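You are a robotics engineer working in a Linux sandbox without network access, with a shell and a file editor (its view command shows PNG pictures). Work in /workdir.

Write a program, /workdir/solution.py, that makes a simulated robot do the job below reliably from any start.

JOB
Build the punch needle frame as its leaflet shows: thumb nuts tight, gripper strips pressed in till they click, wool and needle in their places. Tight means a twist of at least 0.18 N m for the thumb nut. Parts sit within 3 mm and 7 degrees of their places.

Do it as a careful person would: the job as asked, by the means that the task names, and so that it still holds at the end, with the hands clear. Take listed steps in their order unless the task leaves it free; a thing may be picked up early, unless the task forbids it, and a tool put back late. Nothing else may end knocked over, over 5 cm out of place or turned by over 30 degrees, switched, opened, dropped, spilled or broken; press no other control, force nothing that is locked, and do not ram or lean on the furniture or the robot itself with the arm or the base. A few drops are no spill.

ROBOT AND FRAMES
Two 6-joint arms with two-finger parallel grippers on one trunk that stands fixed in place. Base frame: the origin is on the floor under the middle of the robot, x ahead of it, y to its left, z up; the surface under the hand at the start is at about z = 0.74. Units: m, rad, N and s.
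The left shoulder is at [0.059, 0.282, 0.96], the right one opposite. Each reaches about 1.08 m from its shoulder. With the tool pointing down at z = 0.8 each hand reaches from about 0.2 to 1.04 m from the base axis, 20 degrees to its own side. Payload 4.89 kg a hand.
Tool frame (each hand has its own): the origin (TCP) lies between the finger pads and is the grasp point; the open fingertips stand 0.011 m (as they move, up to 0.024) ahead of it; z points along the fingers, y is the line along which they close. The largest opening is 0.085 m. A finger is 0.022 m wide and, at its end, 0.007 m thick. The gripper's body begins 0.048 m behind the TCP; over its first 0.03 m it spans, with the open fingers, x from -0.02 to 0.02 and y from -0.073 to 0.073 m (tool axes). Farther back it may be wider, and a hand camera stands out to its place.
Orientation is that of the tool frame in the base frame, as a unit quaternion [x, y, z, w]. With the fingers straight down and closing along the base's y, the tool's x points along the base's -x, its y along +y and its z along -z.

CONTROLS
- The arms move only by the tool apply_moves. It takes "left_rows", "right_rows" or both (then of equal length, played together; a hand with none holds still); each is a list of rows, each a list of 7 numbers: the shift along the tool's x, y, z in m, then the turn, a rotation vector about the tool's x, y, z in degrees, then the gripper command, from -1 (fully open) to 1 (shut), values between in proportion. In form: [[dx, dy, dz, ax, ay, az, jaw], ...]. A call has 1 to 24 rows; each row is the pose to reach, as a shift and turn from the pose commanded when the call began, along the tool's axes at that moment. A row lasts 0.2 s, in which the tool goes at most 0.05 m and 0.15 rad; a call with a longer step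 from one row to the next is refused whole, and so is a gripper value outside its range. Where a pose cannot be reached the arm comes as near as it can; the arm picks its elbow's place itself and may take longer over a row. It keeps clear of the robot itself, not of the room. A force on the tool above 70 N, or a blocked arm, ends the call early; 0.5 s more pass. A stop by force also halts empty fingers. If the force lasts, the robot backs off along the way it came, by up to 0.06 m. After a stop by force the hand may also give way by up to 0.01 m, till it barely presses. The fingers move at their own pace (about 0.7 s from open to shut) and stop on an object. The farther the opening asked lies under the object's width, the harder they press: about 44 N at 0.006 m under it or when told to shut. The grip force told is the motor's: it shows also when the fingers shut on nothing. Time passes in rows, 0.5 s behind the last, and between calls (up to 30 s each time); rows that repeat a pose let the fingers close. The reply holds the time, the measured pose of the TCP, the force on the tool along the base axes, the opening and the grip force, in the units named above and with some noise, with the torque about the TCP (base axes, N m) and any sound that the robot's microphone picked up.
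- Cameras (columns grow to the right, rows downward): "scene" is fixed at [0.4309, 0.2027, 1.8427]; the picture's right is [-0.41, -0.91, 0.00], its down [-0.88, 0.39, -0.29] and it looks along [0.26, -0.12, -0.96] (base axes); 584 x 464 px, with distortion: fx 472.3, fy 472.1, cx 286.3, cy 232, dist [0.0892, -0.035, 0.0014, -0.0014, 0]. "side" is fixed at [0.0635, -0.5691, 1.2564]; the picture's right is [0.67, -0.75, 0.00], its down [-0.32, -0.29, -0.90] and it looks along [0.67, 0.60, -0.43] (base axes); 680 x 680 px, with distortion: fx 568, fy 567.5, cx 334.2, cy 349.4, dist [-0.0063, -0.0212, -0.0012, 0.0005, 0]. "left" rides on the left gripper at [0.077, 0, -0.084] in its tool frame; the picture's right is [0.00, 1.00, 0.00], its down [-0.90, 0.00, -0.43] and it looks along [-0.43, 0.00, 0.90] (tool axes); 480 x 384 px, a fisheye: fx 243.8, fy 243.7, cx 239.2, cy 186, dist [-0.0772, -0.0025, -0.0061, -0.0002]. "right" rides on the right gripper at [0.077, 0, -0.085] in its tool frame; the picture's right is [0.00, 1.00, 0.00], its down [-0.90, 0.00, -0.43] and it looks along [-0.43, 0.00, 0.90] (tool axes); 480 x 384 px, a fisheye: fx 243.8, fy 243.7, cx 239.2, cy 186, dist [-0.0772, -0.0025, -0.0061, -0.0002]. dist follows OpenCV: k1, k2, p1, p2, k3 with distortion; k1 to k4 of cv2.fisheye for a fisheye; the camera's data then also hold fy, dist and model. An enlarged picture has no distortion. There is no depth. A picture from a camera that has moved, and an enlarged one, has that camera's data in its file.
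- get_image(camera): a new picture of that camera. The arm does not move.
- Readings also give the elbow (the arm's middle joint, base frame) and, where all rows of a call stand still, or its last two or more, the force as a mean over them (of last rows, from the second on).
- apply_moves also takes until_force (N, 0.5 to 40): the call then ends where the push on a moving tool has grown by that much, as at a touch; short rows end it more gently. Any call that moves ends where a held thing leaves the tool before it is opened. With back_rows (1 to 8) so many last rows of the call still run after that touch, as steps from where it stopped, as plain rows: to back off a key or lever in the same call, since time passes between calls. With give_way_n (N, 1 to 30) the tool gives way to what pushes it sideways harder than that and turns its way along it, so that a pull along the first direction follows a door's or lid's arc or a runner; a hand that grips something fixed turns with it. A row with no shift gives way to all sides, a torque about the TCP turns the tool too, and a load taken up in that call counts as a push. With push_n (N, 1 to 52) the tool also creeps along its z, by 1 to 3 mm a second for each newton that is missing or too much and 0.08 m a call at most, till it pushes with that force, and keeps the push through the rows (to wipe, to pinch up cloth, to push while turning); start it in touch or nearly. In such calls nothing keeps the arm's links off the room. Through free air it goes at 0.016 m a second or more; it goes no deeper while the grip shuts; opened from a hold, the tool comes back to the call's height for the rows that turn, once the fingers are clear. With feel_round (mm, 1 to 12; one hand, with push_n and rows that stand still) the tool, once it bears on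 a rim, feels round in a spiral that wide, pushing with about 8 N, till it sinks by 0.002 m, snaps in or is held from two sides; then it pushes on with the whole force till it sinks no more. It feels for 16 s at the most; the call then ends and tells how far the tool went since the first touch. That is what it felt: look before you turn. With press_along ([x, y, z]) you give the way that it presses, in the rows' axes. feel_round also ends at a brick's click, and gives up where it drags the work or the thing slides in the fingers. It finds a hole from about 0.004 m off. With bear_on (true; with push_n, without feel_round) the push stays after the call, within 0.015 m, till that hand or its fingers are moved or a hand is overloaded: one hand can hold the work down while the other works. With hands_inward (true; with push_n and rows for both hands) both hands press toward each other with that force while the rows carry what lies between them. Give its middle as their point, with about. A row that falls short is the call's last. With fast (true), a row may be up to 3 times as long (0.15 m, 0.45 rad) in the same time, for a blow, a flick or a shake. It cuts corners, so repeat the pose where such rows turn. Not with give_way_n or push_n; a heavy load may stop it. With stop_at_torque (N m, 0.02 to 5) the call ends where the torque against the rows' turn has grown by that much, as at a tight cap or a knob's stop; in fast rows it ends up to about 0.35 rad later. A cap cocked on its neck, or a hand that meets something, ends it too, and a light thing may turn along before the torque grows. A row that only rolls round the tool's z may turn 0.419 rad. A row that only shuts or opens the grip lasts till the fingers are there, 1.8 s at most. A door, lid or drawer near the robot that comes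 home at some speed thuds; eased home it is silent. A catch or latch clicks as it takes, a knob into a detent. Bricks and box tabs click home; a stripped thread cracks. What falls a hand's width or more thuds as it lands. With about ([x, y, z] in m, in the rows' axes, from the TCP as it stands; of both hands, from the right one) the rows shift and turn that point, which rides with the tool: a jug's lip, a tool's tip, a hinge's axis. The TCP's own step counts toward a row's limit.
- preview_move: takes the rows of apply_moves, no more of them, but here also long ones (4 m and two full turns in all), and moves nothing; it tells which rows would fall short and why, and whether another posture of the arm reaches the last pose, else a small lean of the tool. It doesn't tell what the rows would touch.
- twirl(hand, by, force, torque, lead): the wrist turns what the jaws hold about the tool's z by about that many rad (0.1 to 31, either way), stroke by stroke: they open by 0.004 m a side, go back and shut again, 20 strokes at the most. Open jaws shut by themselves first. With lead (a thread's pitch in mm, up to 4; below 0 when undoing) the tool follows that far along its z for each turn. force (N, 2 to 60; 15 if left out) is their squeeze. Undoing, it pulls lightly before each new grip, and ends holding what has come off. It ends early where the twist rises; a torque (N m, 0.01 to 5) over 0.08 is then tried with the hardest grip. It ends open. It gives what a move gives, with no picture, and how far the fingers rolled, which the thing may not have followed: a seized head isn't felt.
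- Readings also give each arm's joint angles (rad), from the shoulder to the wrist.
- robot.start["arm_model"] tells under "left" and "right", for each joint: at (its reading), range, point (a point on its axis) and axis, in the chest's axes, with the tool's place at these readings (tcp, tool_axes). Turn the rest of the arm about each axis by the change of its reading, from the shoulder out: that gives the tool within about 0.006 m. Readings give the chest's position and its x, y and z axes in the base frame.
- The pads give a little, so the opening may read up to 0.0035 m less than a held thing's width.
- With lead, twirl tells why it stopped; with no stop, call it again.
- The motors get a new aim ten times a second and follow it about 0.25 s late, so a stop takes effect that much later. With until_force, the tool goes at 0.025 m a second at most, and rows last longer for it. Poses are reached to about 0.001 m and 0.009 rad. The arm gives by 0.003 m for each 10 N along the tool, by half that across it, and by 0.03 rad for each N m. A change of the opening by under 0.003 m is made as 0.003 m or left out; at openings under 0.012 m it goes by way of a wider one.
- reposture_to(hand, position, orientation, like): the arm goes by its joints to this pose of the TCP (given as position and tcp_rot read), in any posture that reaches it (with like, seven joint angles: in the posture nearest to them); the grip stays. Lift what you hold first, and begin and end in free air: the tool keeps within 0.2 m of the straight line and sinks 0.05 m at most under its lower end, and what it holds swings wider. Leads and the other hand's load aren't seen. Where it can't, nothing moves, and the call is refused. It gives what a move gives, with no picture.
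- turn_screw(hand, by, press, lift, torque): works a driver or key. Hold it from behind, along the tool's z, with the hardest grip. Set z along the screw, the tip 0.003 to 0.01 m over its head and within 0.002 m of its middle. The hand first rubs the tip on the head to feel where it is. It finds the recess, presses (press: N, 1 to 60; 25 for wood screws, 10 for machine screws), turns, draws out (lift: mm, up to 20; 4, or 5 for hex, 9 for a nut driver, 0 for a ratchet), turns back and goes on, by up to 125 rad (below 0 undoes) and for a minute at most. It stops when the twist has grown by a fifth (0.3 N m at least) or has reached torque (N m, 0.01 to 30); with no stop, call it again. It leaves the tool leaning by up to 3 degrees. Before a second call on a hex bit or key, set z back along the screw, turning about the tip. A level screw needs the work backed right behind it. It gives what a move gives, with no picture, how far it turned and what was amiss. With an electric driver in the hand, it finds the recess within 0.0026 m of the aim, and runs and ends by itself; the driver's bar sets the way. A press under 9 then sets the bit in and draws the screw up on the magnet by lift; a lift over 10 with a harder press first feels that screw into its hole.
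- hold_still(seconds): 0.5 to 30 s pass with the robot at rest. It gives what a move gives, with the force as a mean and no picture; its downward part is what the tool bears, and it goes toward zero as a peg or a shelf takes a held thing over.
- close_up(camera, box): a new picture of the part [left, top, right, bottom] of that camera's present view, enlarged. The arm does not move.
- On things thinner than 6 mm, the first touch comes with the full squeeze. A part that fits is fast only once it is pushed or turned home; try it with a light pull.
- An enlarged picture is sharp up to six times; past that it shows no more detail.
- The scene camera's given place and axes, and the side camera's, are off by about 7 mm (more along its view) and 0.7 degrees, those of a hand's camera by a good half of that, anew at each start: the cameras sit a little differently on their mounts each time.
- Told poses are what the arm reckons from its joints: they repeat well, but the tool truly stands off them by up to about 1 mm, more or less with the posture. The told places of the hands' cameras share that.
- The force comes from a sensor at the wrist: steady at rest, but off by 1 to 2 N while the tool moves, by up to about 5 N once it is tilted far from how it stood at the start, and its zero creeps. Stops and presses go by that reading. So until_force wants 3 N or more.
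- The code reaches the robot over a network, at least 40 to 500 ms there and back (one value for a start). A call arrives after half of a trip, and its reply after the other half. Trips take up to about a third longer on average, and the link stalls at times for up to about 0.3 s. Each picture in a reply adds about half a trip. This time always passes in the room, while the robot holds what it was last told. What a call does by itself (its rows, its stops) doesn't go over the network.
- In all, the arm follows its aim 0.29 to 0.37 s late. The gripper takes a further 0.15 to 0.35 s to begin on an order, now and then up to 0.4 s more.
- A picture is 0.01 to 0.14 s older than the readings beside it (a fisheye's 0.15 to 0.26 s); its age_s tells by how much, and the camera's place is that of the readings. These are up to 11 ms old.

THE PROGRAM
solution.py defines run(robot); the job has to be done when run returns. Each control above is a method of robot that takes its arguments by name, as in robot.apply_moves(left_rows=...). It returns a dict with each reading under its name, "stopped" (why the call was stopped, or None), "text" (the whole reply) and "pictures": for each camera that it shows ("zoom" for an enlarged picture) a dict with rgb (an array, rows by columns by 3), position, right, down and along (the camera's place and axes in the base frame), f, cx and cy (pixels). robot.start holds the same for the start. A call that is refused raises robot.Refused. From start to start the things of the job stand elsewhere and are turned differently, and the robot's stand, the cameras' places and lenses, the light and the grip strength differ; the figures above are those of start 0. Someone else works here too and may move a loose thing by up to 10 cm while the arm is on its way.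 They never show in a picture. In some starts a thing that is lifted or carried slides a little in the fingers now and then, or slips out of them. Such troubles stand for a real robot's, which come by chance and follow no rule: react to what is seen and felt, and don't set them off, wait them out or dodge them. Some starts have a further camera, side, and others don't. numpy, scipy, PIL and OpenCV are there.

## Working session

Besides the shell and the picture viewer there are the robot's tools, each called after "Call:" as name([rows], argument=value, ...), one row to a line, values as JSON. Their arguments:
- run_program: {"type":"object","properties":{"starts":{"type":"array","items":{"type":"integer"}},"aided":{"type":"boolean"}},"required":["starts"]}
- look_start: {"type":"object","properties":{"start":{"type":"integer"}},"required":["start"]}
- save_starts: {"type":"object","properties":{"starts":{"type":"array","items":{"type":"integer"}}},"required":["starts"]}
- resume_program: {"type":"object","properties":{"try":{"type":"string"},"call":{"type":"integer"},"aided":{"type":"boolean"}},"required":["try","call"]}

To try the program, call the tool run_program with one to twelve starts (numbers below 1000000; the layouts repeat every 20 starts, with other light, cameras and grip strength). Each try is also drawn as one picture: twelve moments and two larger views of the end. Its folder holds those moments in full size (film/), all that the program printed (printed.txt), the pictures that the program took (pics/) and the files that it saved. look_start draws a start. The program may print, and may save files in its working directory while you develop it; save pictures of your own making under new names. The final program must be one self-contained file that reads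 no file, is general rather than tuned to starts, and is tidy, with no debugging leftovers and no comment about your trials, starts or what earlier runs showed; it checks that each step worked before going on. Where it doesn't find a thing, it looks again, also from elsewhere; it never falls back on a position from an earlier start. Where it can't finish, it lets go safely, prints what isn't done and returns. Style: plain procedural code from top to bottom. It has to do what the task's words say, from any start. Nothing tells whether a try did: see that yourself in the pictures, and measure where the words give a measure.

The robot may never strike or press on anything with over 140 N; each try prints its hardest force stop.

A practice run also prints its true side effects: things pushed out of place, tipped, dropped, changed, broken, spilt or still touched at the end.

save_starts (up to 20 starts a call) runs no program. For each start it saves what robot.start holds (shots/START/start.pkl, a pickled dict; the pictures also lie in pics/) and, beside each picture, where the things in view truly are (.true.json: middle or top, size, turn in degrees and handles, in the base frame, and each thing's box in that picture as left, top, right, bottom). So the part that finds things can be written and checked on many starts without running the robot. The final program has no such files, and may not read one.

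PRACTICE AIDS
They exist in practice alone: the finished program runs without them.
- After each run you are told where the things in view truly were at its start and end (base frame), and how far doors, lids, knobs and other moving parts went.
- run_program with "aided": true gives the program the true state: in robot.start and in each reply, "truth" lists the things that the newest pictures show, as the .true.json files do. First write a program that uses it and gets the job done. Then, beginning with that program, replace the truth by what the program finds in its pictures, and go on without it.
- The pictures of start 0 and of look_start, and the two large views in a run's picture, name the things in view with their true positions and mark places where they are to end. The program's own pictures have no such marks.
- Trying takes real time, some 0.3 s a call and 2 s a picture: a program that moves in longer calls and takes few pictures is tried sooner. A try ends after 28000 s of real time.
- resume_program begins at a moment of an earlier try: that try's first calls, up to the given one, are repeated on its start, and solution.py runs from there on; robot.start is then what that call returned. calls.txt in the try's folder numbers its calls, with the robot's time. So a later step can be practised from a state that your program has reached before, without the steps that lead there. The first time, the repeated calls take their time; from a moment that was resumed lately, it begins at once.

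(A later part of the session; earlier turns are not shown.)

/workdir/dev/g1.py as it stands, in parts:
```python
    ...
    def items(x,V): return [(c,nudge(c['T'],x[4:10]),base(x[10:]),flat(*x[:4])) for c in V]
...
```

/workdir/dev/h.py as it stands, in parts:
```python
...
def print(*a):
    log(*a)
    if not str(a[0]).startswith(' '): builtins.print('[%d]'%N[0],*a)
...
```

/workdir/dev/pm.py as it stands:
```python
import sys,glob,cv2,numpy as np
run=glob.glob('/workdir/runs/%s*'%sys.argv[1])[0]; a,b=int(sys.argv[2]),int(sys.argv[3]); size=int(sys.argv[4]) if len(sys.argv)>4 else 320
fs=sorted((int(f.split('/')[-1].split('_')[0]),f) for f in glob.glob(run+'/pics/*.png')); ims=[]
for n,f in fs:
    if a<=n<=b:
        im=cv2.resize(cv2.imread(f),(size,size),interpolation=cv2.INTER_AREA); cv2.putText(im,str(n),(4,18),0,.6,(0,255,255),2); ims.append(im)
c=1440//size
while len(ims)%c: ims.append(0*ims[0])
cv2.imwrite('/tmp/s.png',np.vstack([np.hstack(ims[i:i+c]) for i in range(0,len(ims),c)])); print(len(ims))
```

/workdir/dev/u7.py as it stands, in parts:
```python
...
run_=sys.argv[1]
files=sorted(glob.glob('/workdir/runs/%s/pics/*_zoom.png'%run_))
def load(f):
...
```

View /tmp/s.png

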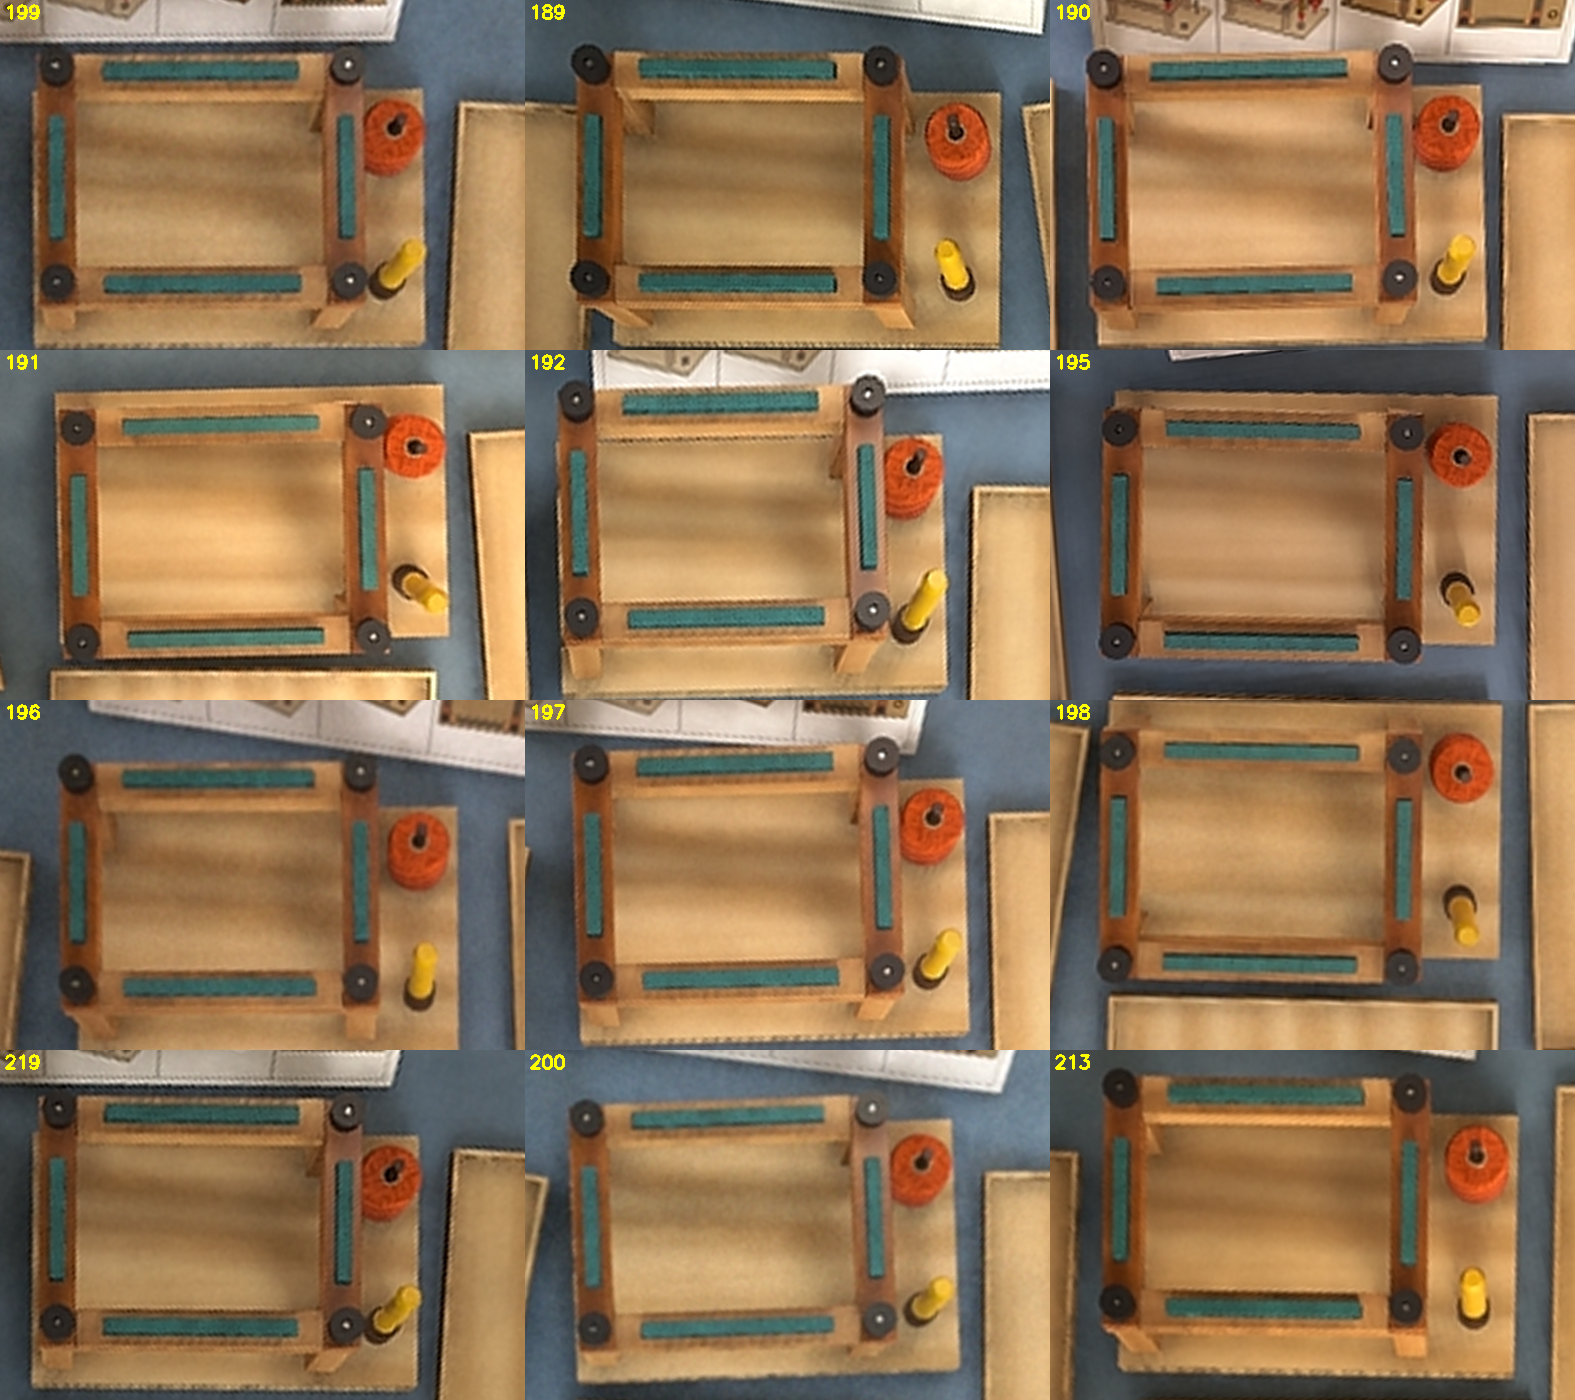

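View /tmp/e.png

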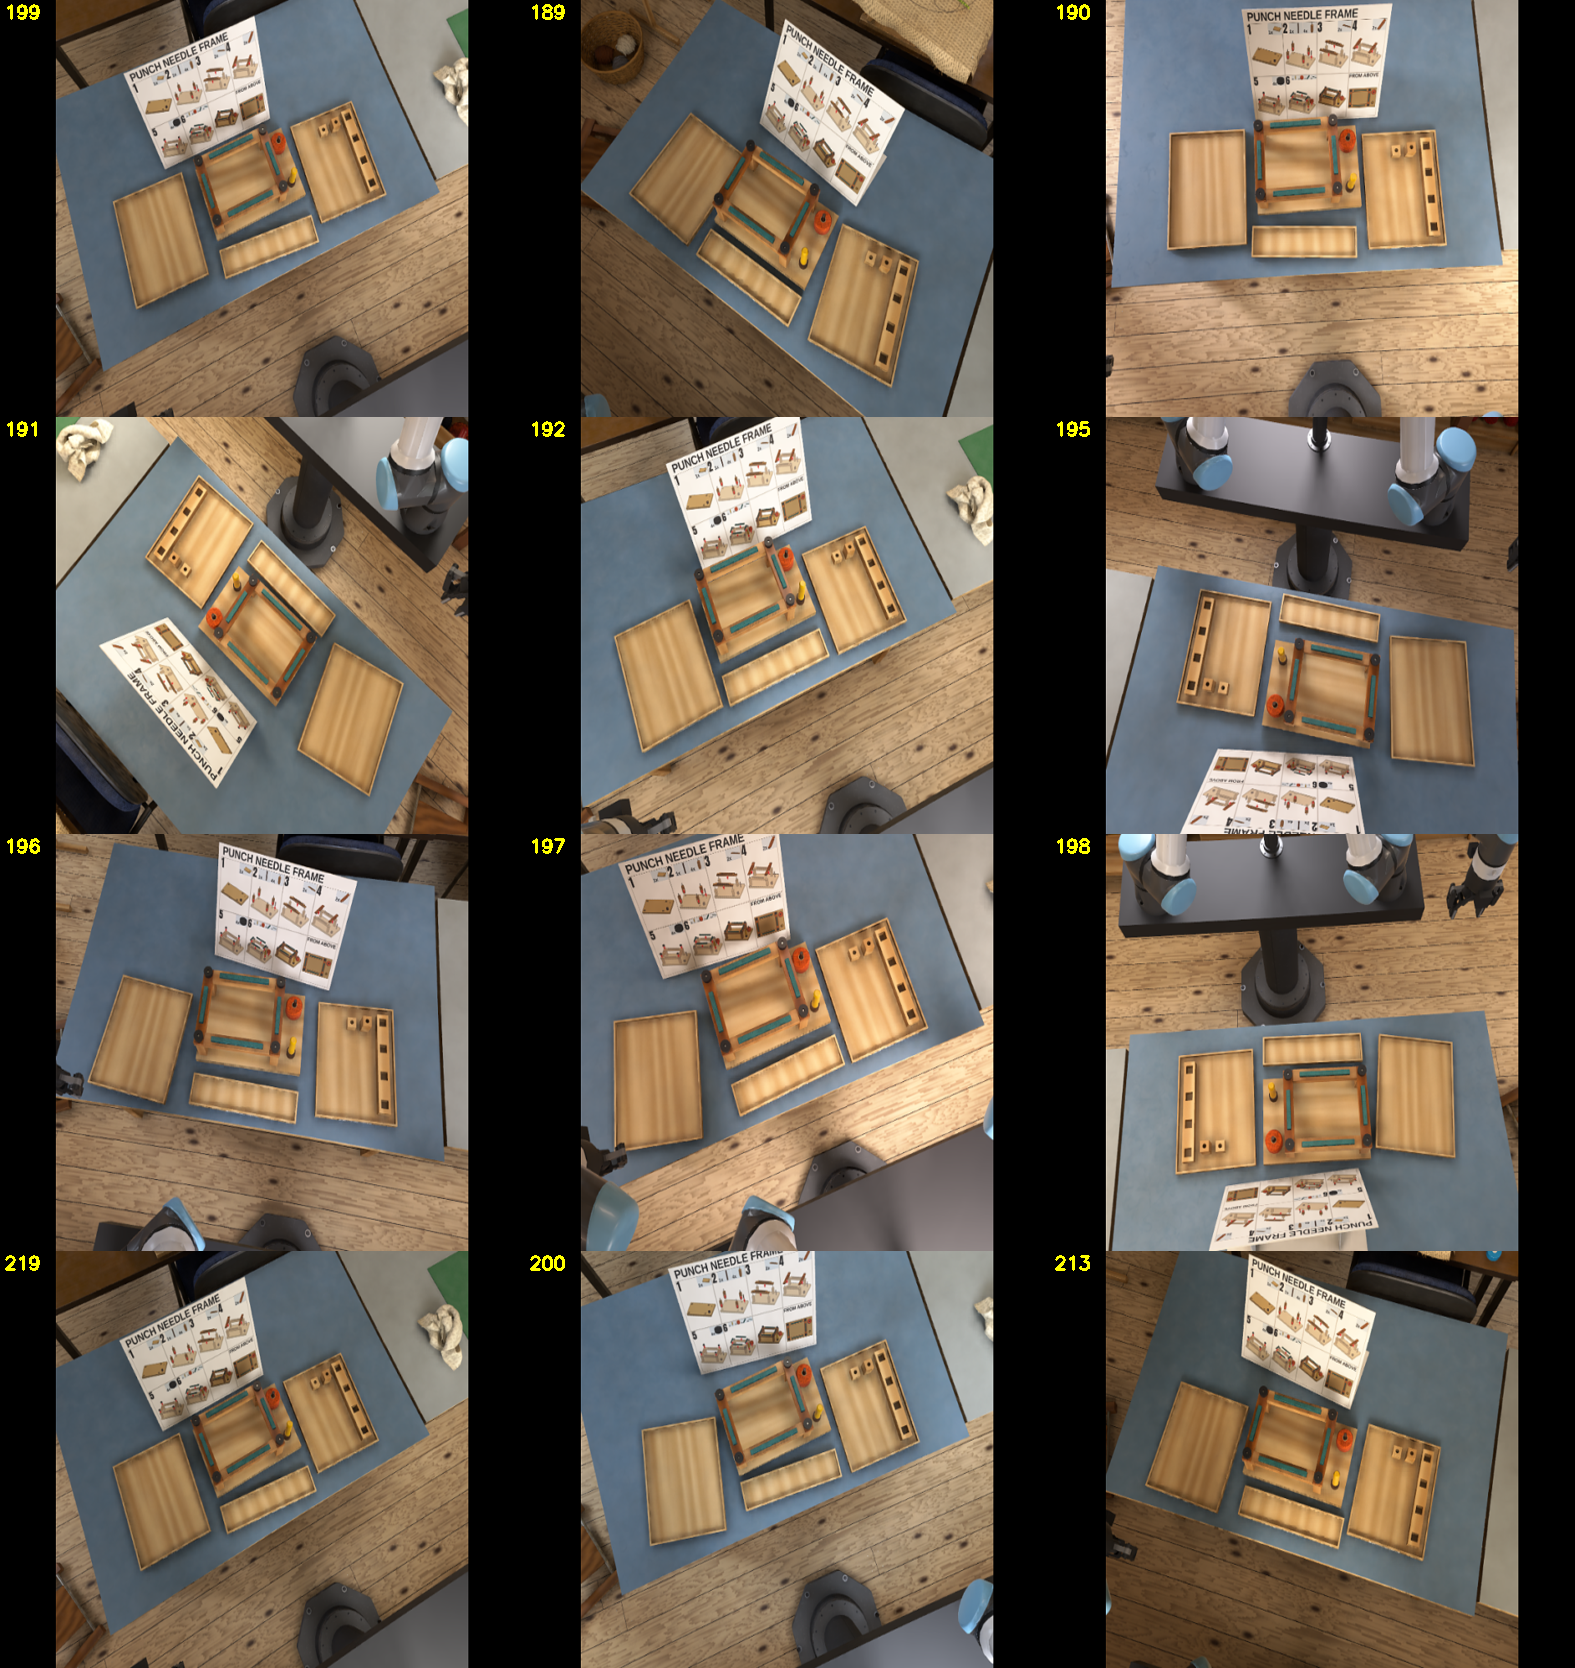

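```bash
cd /workdir && cat > /tmp/tol.py <<'EOF'
import numpy as np
# base, 4 legs, 2 long, 2 short, spindle, wool, needle, 4 nuts (x, y in mm), from the truth lists at the end
D={199:"803 163 719 79 717 309 889 80 887 310 718 194 888 196 802 310 804 80 864 28 864 28 745 27 719 79 887 310 889 80 717 309",
189:"782 211 697 129 698 359 866 127 868 357 697 244 868 243 783 359 781 128 840 75 839 75 721 76 868 357 698 359 697 129 866 127",
190:"796 104 713 18 707 249 882 22 877 252 709 134 881 138 793 251 797 21 858 -30 858 -30 739 -33 877 252 707 249 713 18 882 22",
191:"690 203 607 118 602 349 776 122 771 352 603 234 774 238 686 351 691 121 752 70 752 70 633 67 771 352 602 349 607 118 776 122",
192:"799 207 716 122 711 352 886 126 881 356 714 237 884 242 796 354 802 124 863 73 863 74 742 70 711 352 881 356 886 126 716 122",
195:"641 109 555 27 558 257 725 25 728 255 556 142 726 140 643 257 639 26 699 -27 699 -26 579 -25 728 255 558 257 555 27 725 25",
196:"677 209 593 125 591 355 763 127 761 357 592 240 762 243 676 357 678 126 739 75 738 76 619 73 761 357 591 355 593 125 763 127",
197:"637 158 554 74 549 303 724 77 719 307 551 189 722 193 634 306 639 76 700 25 700 25 580 22 719 307 549 303 554 74 724 77",
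198:"747 115 661 33 664 263 831 31 834 260 662 147 833 146 749 261 746 31 805 -21 805 -20 686 -20 834 260 664 263 661 33 831 31",
219:"803 163 718 80 717 310 889 81 887 311 717 195 888 196 801 311 803 81 864 29 864 29 744 28 718 80 887 311 889 81 717 310",
200:"800 61 718 -25 710 204 888 -19 879 211 713 88 883 97 794 207 802 -22 865 -72 864 -71 745 -77 879 211 718 -25 710 204 888 -19",
213:"786 218 700 136 703 366 870 134 873 364 701 251 872 250 788 365 786 135 844 82 843 82 724 84 873 364 703 366 700 136 870 134"}
I=np.array([(x,y) for y in (85,-85) for x in (-147,83)]+[(-32,85),(-32,-85),(83,0),(-147,0),(135,60),(135,-60)],float)
for s,t in D.items():
    p=np.array(t.split(),float).reshape(-1,2); q=p[1:]-p[0]
    def off(a):
        R=np.array([[np.cos(a),-np.sin(a)],[np.sin(a),np.cos(a)]]); return np.linalg.norm(q[:,None]-I@R.T,axis=2).min(1)
    a=min(np.radians(np.arange(-95,-85,0.02)),key=lambda a:(off(a)[:4]**2).sum())
    print(s,'base turn %.1f'%np.degrees(a),'worst offset %.1f mm'%off(a).max())
EOF
python3 /tmp/tol.py; cat dev/pm2.py; grep -l "cannot be put there" runs/0[23]*/printed.txt | tail -20
```

```text
199 base turn -89.6 worst offset 1.2 mm
189 base turn -90.5 worst offset 1.9 mm
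190 base turn -88.7 worst offset 1.4 mm
191 base turn -88.8 worst offset 1.6 mm
192 base turn -88.7 worst offset 1.3 mm
195 base turn -90.7 worst offset 1.0 mm
196 base turn -89.5 worst offset 1.5 mm
197 base turn -88.8 worst offset 1.4 mm
198 base turn -90.8 worst offset 1.2 mm
219 base turn -89.6 worst offset 1.5 mm
200 base turn -87.8 worst offset 2.0 mm
213 base turn -90.7 worst offset 1.3 mm
# pictures that precede each regroup (wide look at the base followed by the three trays)
import sys,glob,cv2,json,numpy as np
ims=[]; K=4
for r in sys.argv[1:]:
    r,_,which=r.partition(':'); run=glob.glob('/workdir/runs/%s*'%r)[0]
    fs=sorted((int(f.split('/')[-1].split('_')[0]),f) for f in glob.glob(run+'/pics/*zoom.png')); J=[json.load(open(f[:-3]+'json')) for _,f in fs]
    wide=[j['position'][2]>1.08 and j['position'][2]<1.5 for j in J]
    at=[i for i in range(20,len(J)-3) if all(wide[i:i+4]) and not wide[i-1]]
    print(r,[fs[i][0] for i in at])
    for k,i in enumerate(at):
        if which and str(k) not in which.split(','): continue
        for n,f in fs[i-K:i+2]:
            im=cv2.resize(cv2.imread(f),(240,240),interpolation=cv2.INTER_AREA); cv2.putText(im,r[-3:]+':'+str(n),(4,18),0,.6,(0,255,255),2); ims.append(im)
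cv2.imwrite('/tmp/s.png',np.vstack([np.hstack(ims[i:i+6]) for i in range(0,len(ims),6)]))
runs/025_start81/printed.txt
runs/025_start94/printed.txt
runs/026_start108/printed.txt
runs/033_start141/printed.txt
```

```bash
cd /workdir && python3 dev/pm2.py 044_start195 044_start196 044_start213 2>&1 | tail
```

```text
044_start195 [786]
044_start196 []
044_start213 [308, 856, 1029]
```

```bash
cd /workdir && python3 dev/pm2.py 044_start195 044_start213 >/dev/null; cp /tmp/s.png /tmp/s1.png; for r in 195 196; do echo $r; awk '{t=$2; if (t-p>14) print $0, " gap", t-p; p=t}' runs/044_start$r/calls.txt | tail -22; done
```

```text
195
35 132.4 s apply_moves  gap 32.7
245 582.5 s apply_moves  gap 17.9
626 1784.2 s apply_moves  gap 28.2
713 1994.7 s apply_moves  gap 18
738 2078.1 s apply_moves  gap 18.1
742 2099.4 s apply_moves  gap 17.9
775 2177.7 s apply_moves  gap 18
196
36 132.3 s apply_moves  gap 32.5
94 269.3 s apply_moves  gap 18.8
320 718.8 s apply_moves  gap 15
650 1758.7 s apply_moves  gap 27.4
669 1834.4 s apply_moves  gap 31.5
770 2094.1 s apply_moves  gap 17.9
774 2115.0 s apply_moves  gap 17.8
796 2182.7 s apply_moves  gap 17.8
```

View /tmp/s1.png

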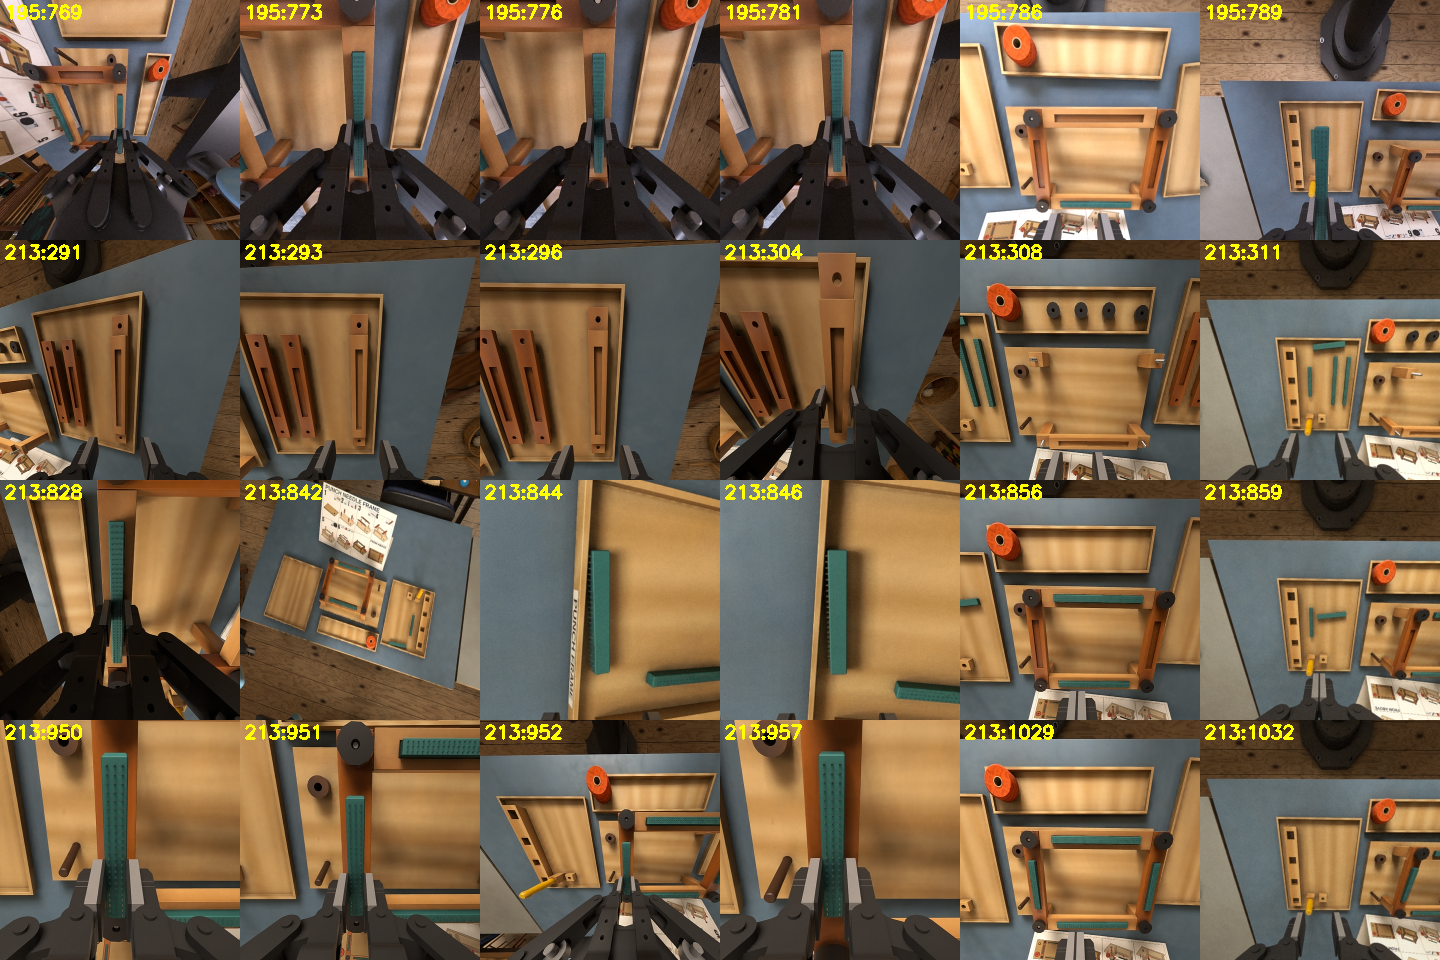

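```bash
cd /workdir && ls runs/044_start213/pics/*zoom.png | sed 's/.*\///;s/_zoom.png//' | sort -n | awk '$1>1028' | tr '\n' ' '; python3 dev/pm.py 044_start213 1036 1200 330; sed -n '955,1000p' runs/044_start213/calls.txt | tr '\n' ';'
```

```text
1029 1032 1035 1037 1039 1041 1044 1051 1053 1054 1055 1060 1063 1078 1080 1082 1085 1092 1094 1095 1096 1101 1105 1107 1109 1111 1113 1116 1123 1125 1126 1131 1135 1137 1139 32
955 2467.6 s apply_moves;956 2470.5 s apply_moves;957 2471.9 s apply_moves;958 2473.9 s apply_moves;959 2476.1 s apply_moves;960 2476.4 s close_up;961 2480.8 s apply_moves;962 2485.0 s apply_moves;963 2485.3 s close_up;964 2491.9 s apply_moves;965 2495.3 s apply_moves;966 2495.6 s close_up;967 2500.4 s apply_moves;968 2500.8 s close_up;969 2508.6 s apply_moves;970 2508.9 s close_up;971 2510.9 s apply_moves;972 2511.2 s close_up;973 2515.1 s apply_moves;974 2516.6 s apply_moves;975 2516.9 s close_up;976 2518.8 s apply_moves;977 2520.1 s apply_moves;978 2521.5 s apply_moves;979 2524.5 s apply_moves;980 2526.5 s apply_moves;981 2529.7 s apply_moves;982 2530.0 s close_up;983 2532.1 s apply_moves;984 2532.4 s close_up;985 2532.9 s close_up;986 2534.1 s close_up;987 2537.5 s apply_moves;988 2538.8 s apply_moves;989 2540.2 s apply_moves;990 2541.8 s apply_moves;991 2542.2 s close_up;992 2551.6 s apply_moves;993 2553.1 s apply_moves;994 2553.4 s close_up;995 2555.3 s apply_moves;996 2557.3 s apply_moves;997 2559.5 s apply_moves;998 2560.9 s apply_moves;999 2562.3 s apply_moves;1000 2563.7 s apply_moves;
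```

View /tmp/s.png

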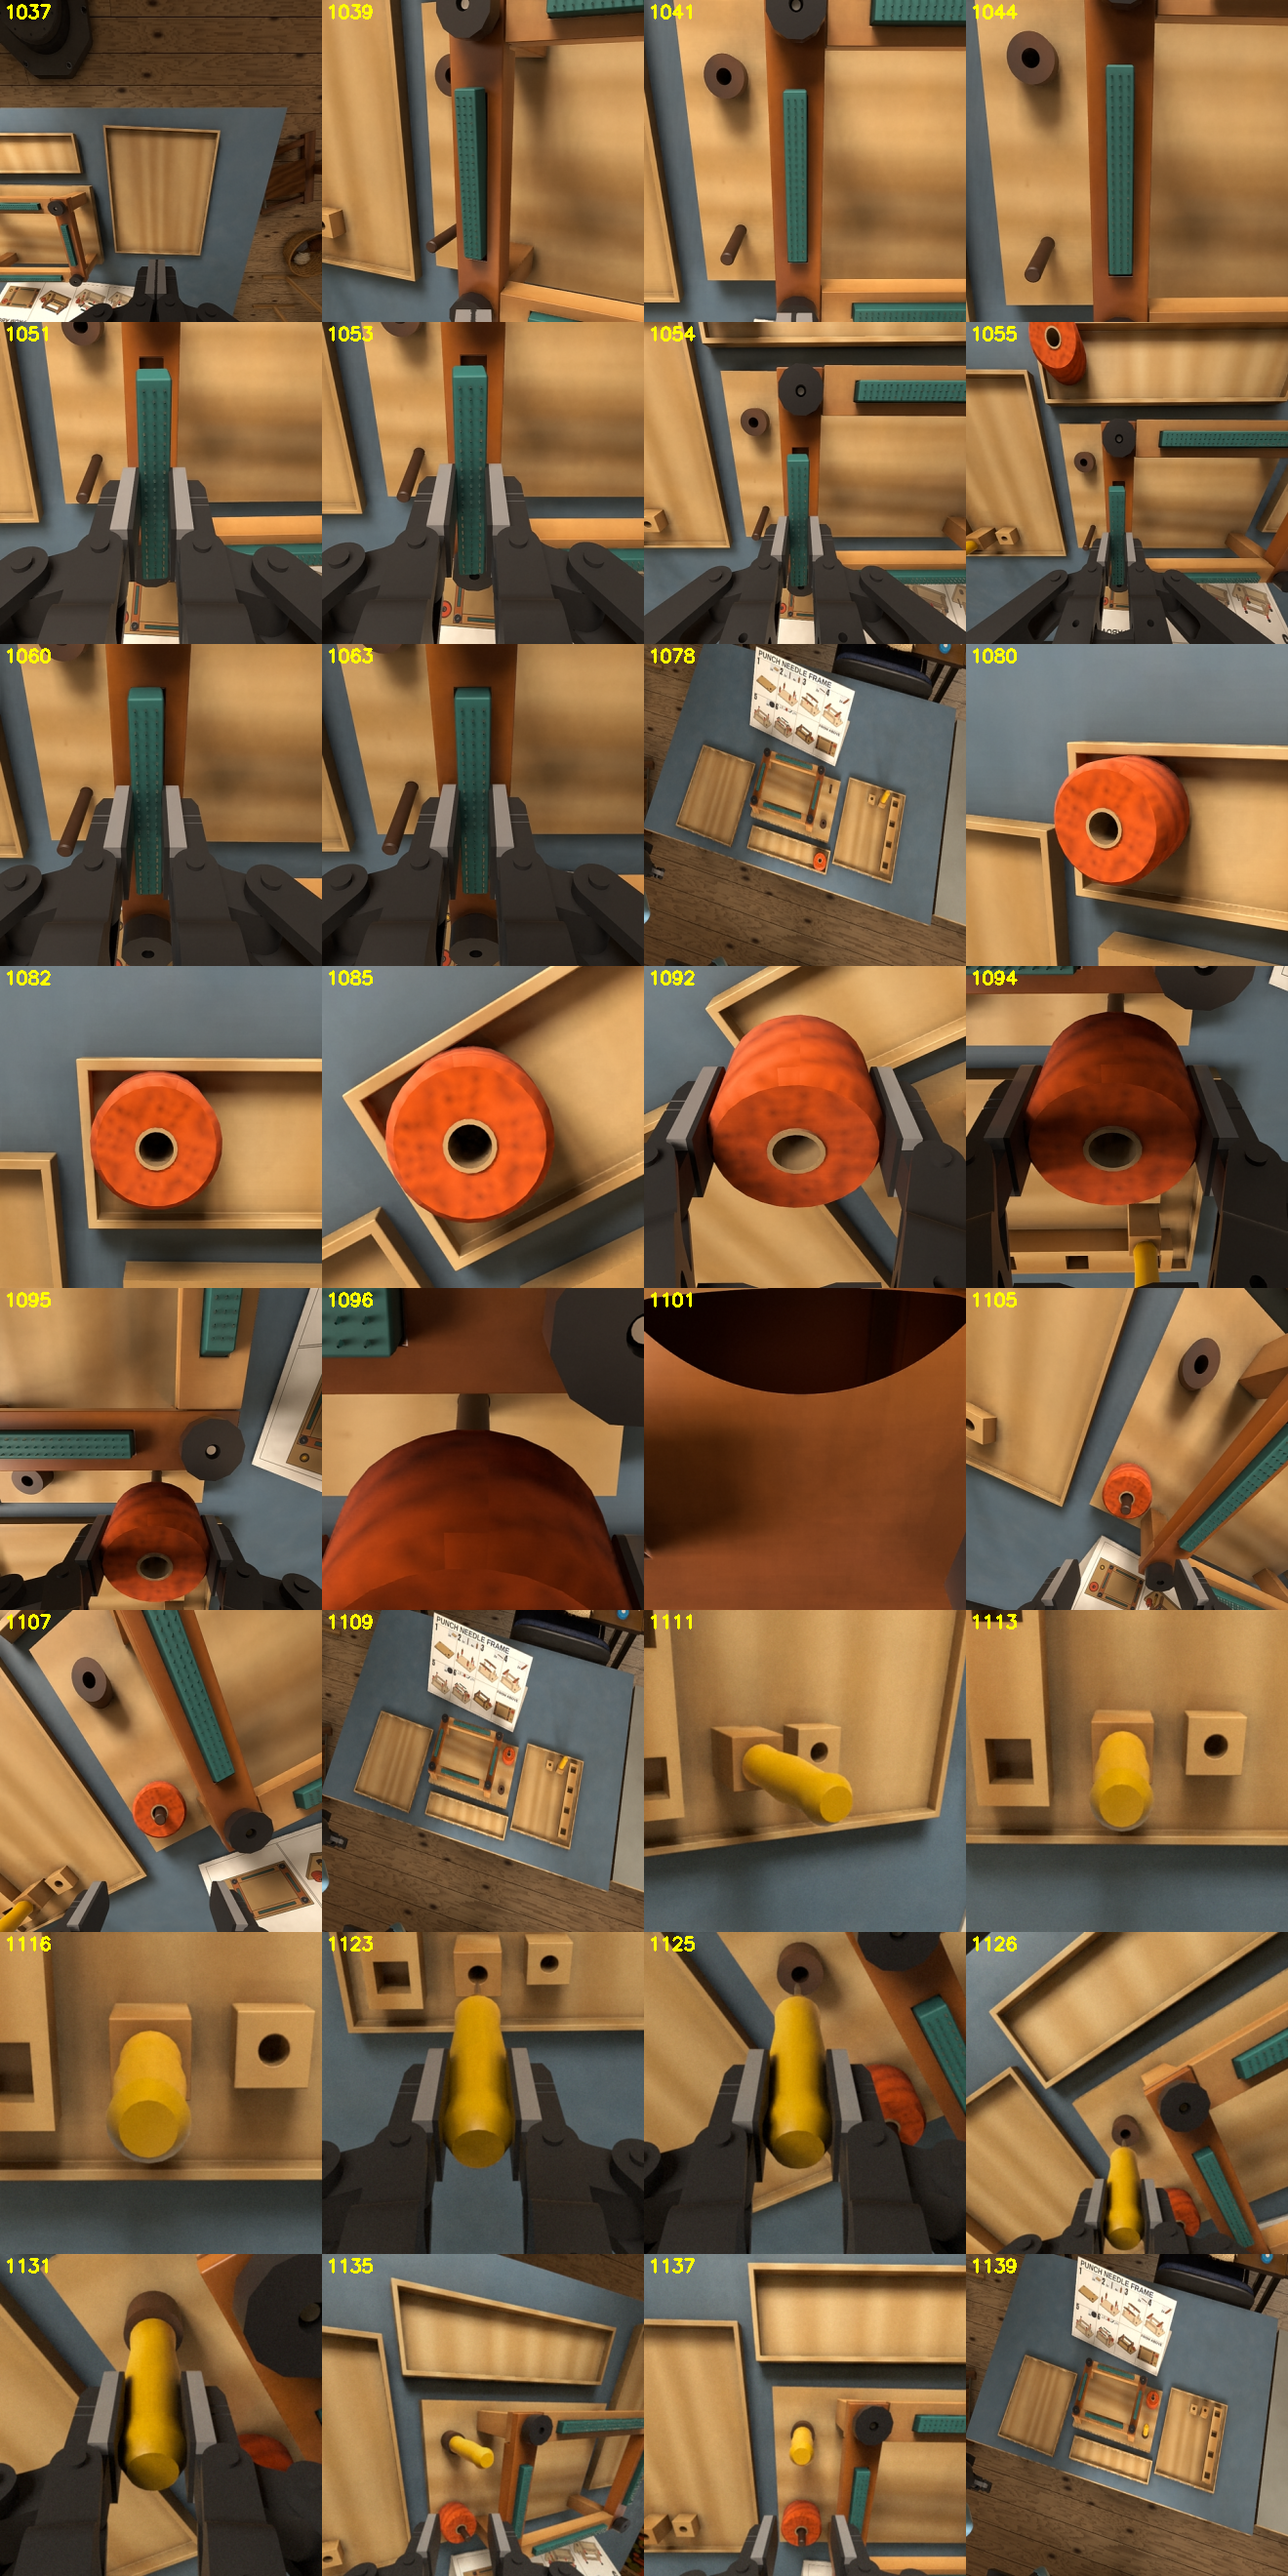

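```bash
cd /workdir && for d in runs/044_start*; do cmp -s solution.py $d/solution.py && echo -n "same " || echo -n "DIFF:$d "; done; echo; python3 -m py_compile solution.py && wc -l solution.py; grep -nE "open\(|pickle|imread|imwrite|np\.load|truth|TODO|debug|time\.sleep|start [0-9]" solution.py; grep -n "print(" solution.py; grep -nE "^(import|from) " solution.py
```

```text
same same same same same same same same same same same same 
2215 solution.py
2177:            print(f"Setback: {setback}.")
2210:        print(f"Giving up: {setback}.")
2215:    print("Not mounted: " + ", ".join(left) + "." if left else "The frame is built.")
6:import itertools
7:from contextlib import suppress
8:from functools import lru_cache
10:import cv2
11:import numpy as np
12:from numpy.linalg import inv, norm
13:from scipy.optimize import least_squares, linprog
14:from scipy.spatial import KDTree
15:from scipy.spatial.transform import Rotation
```

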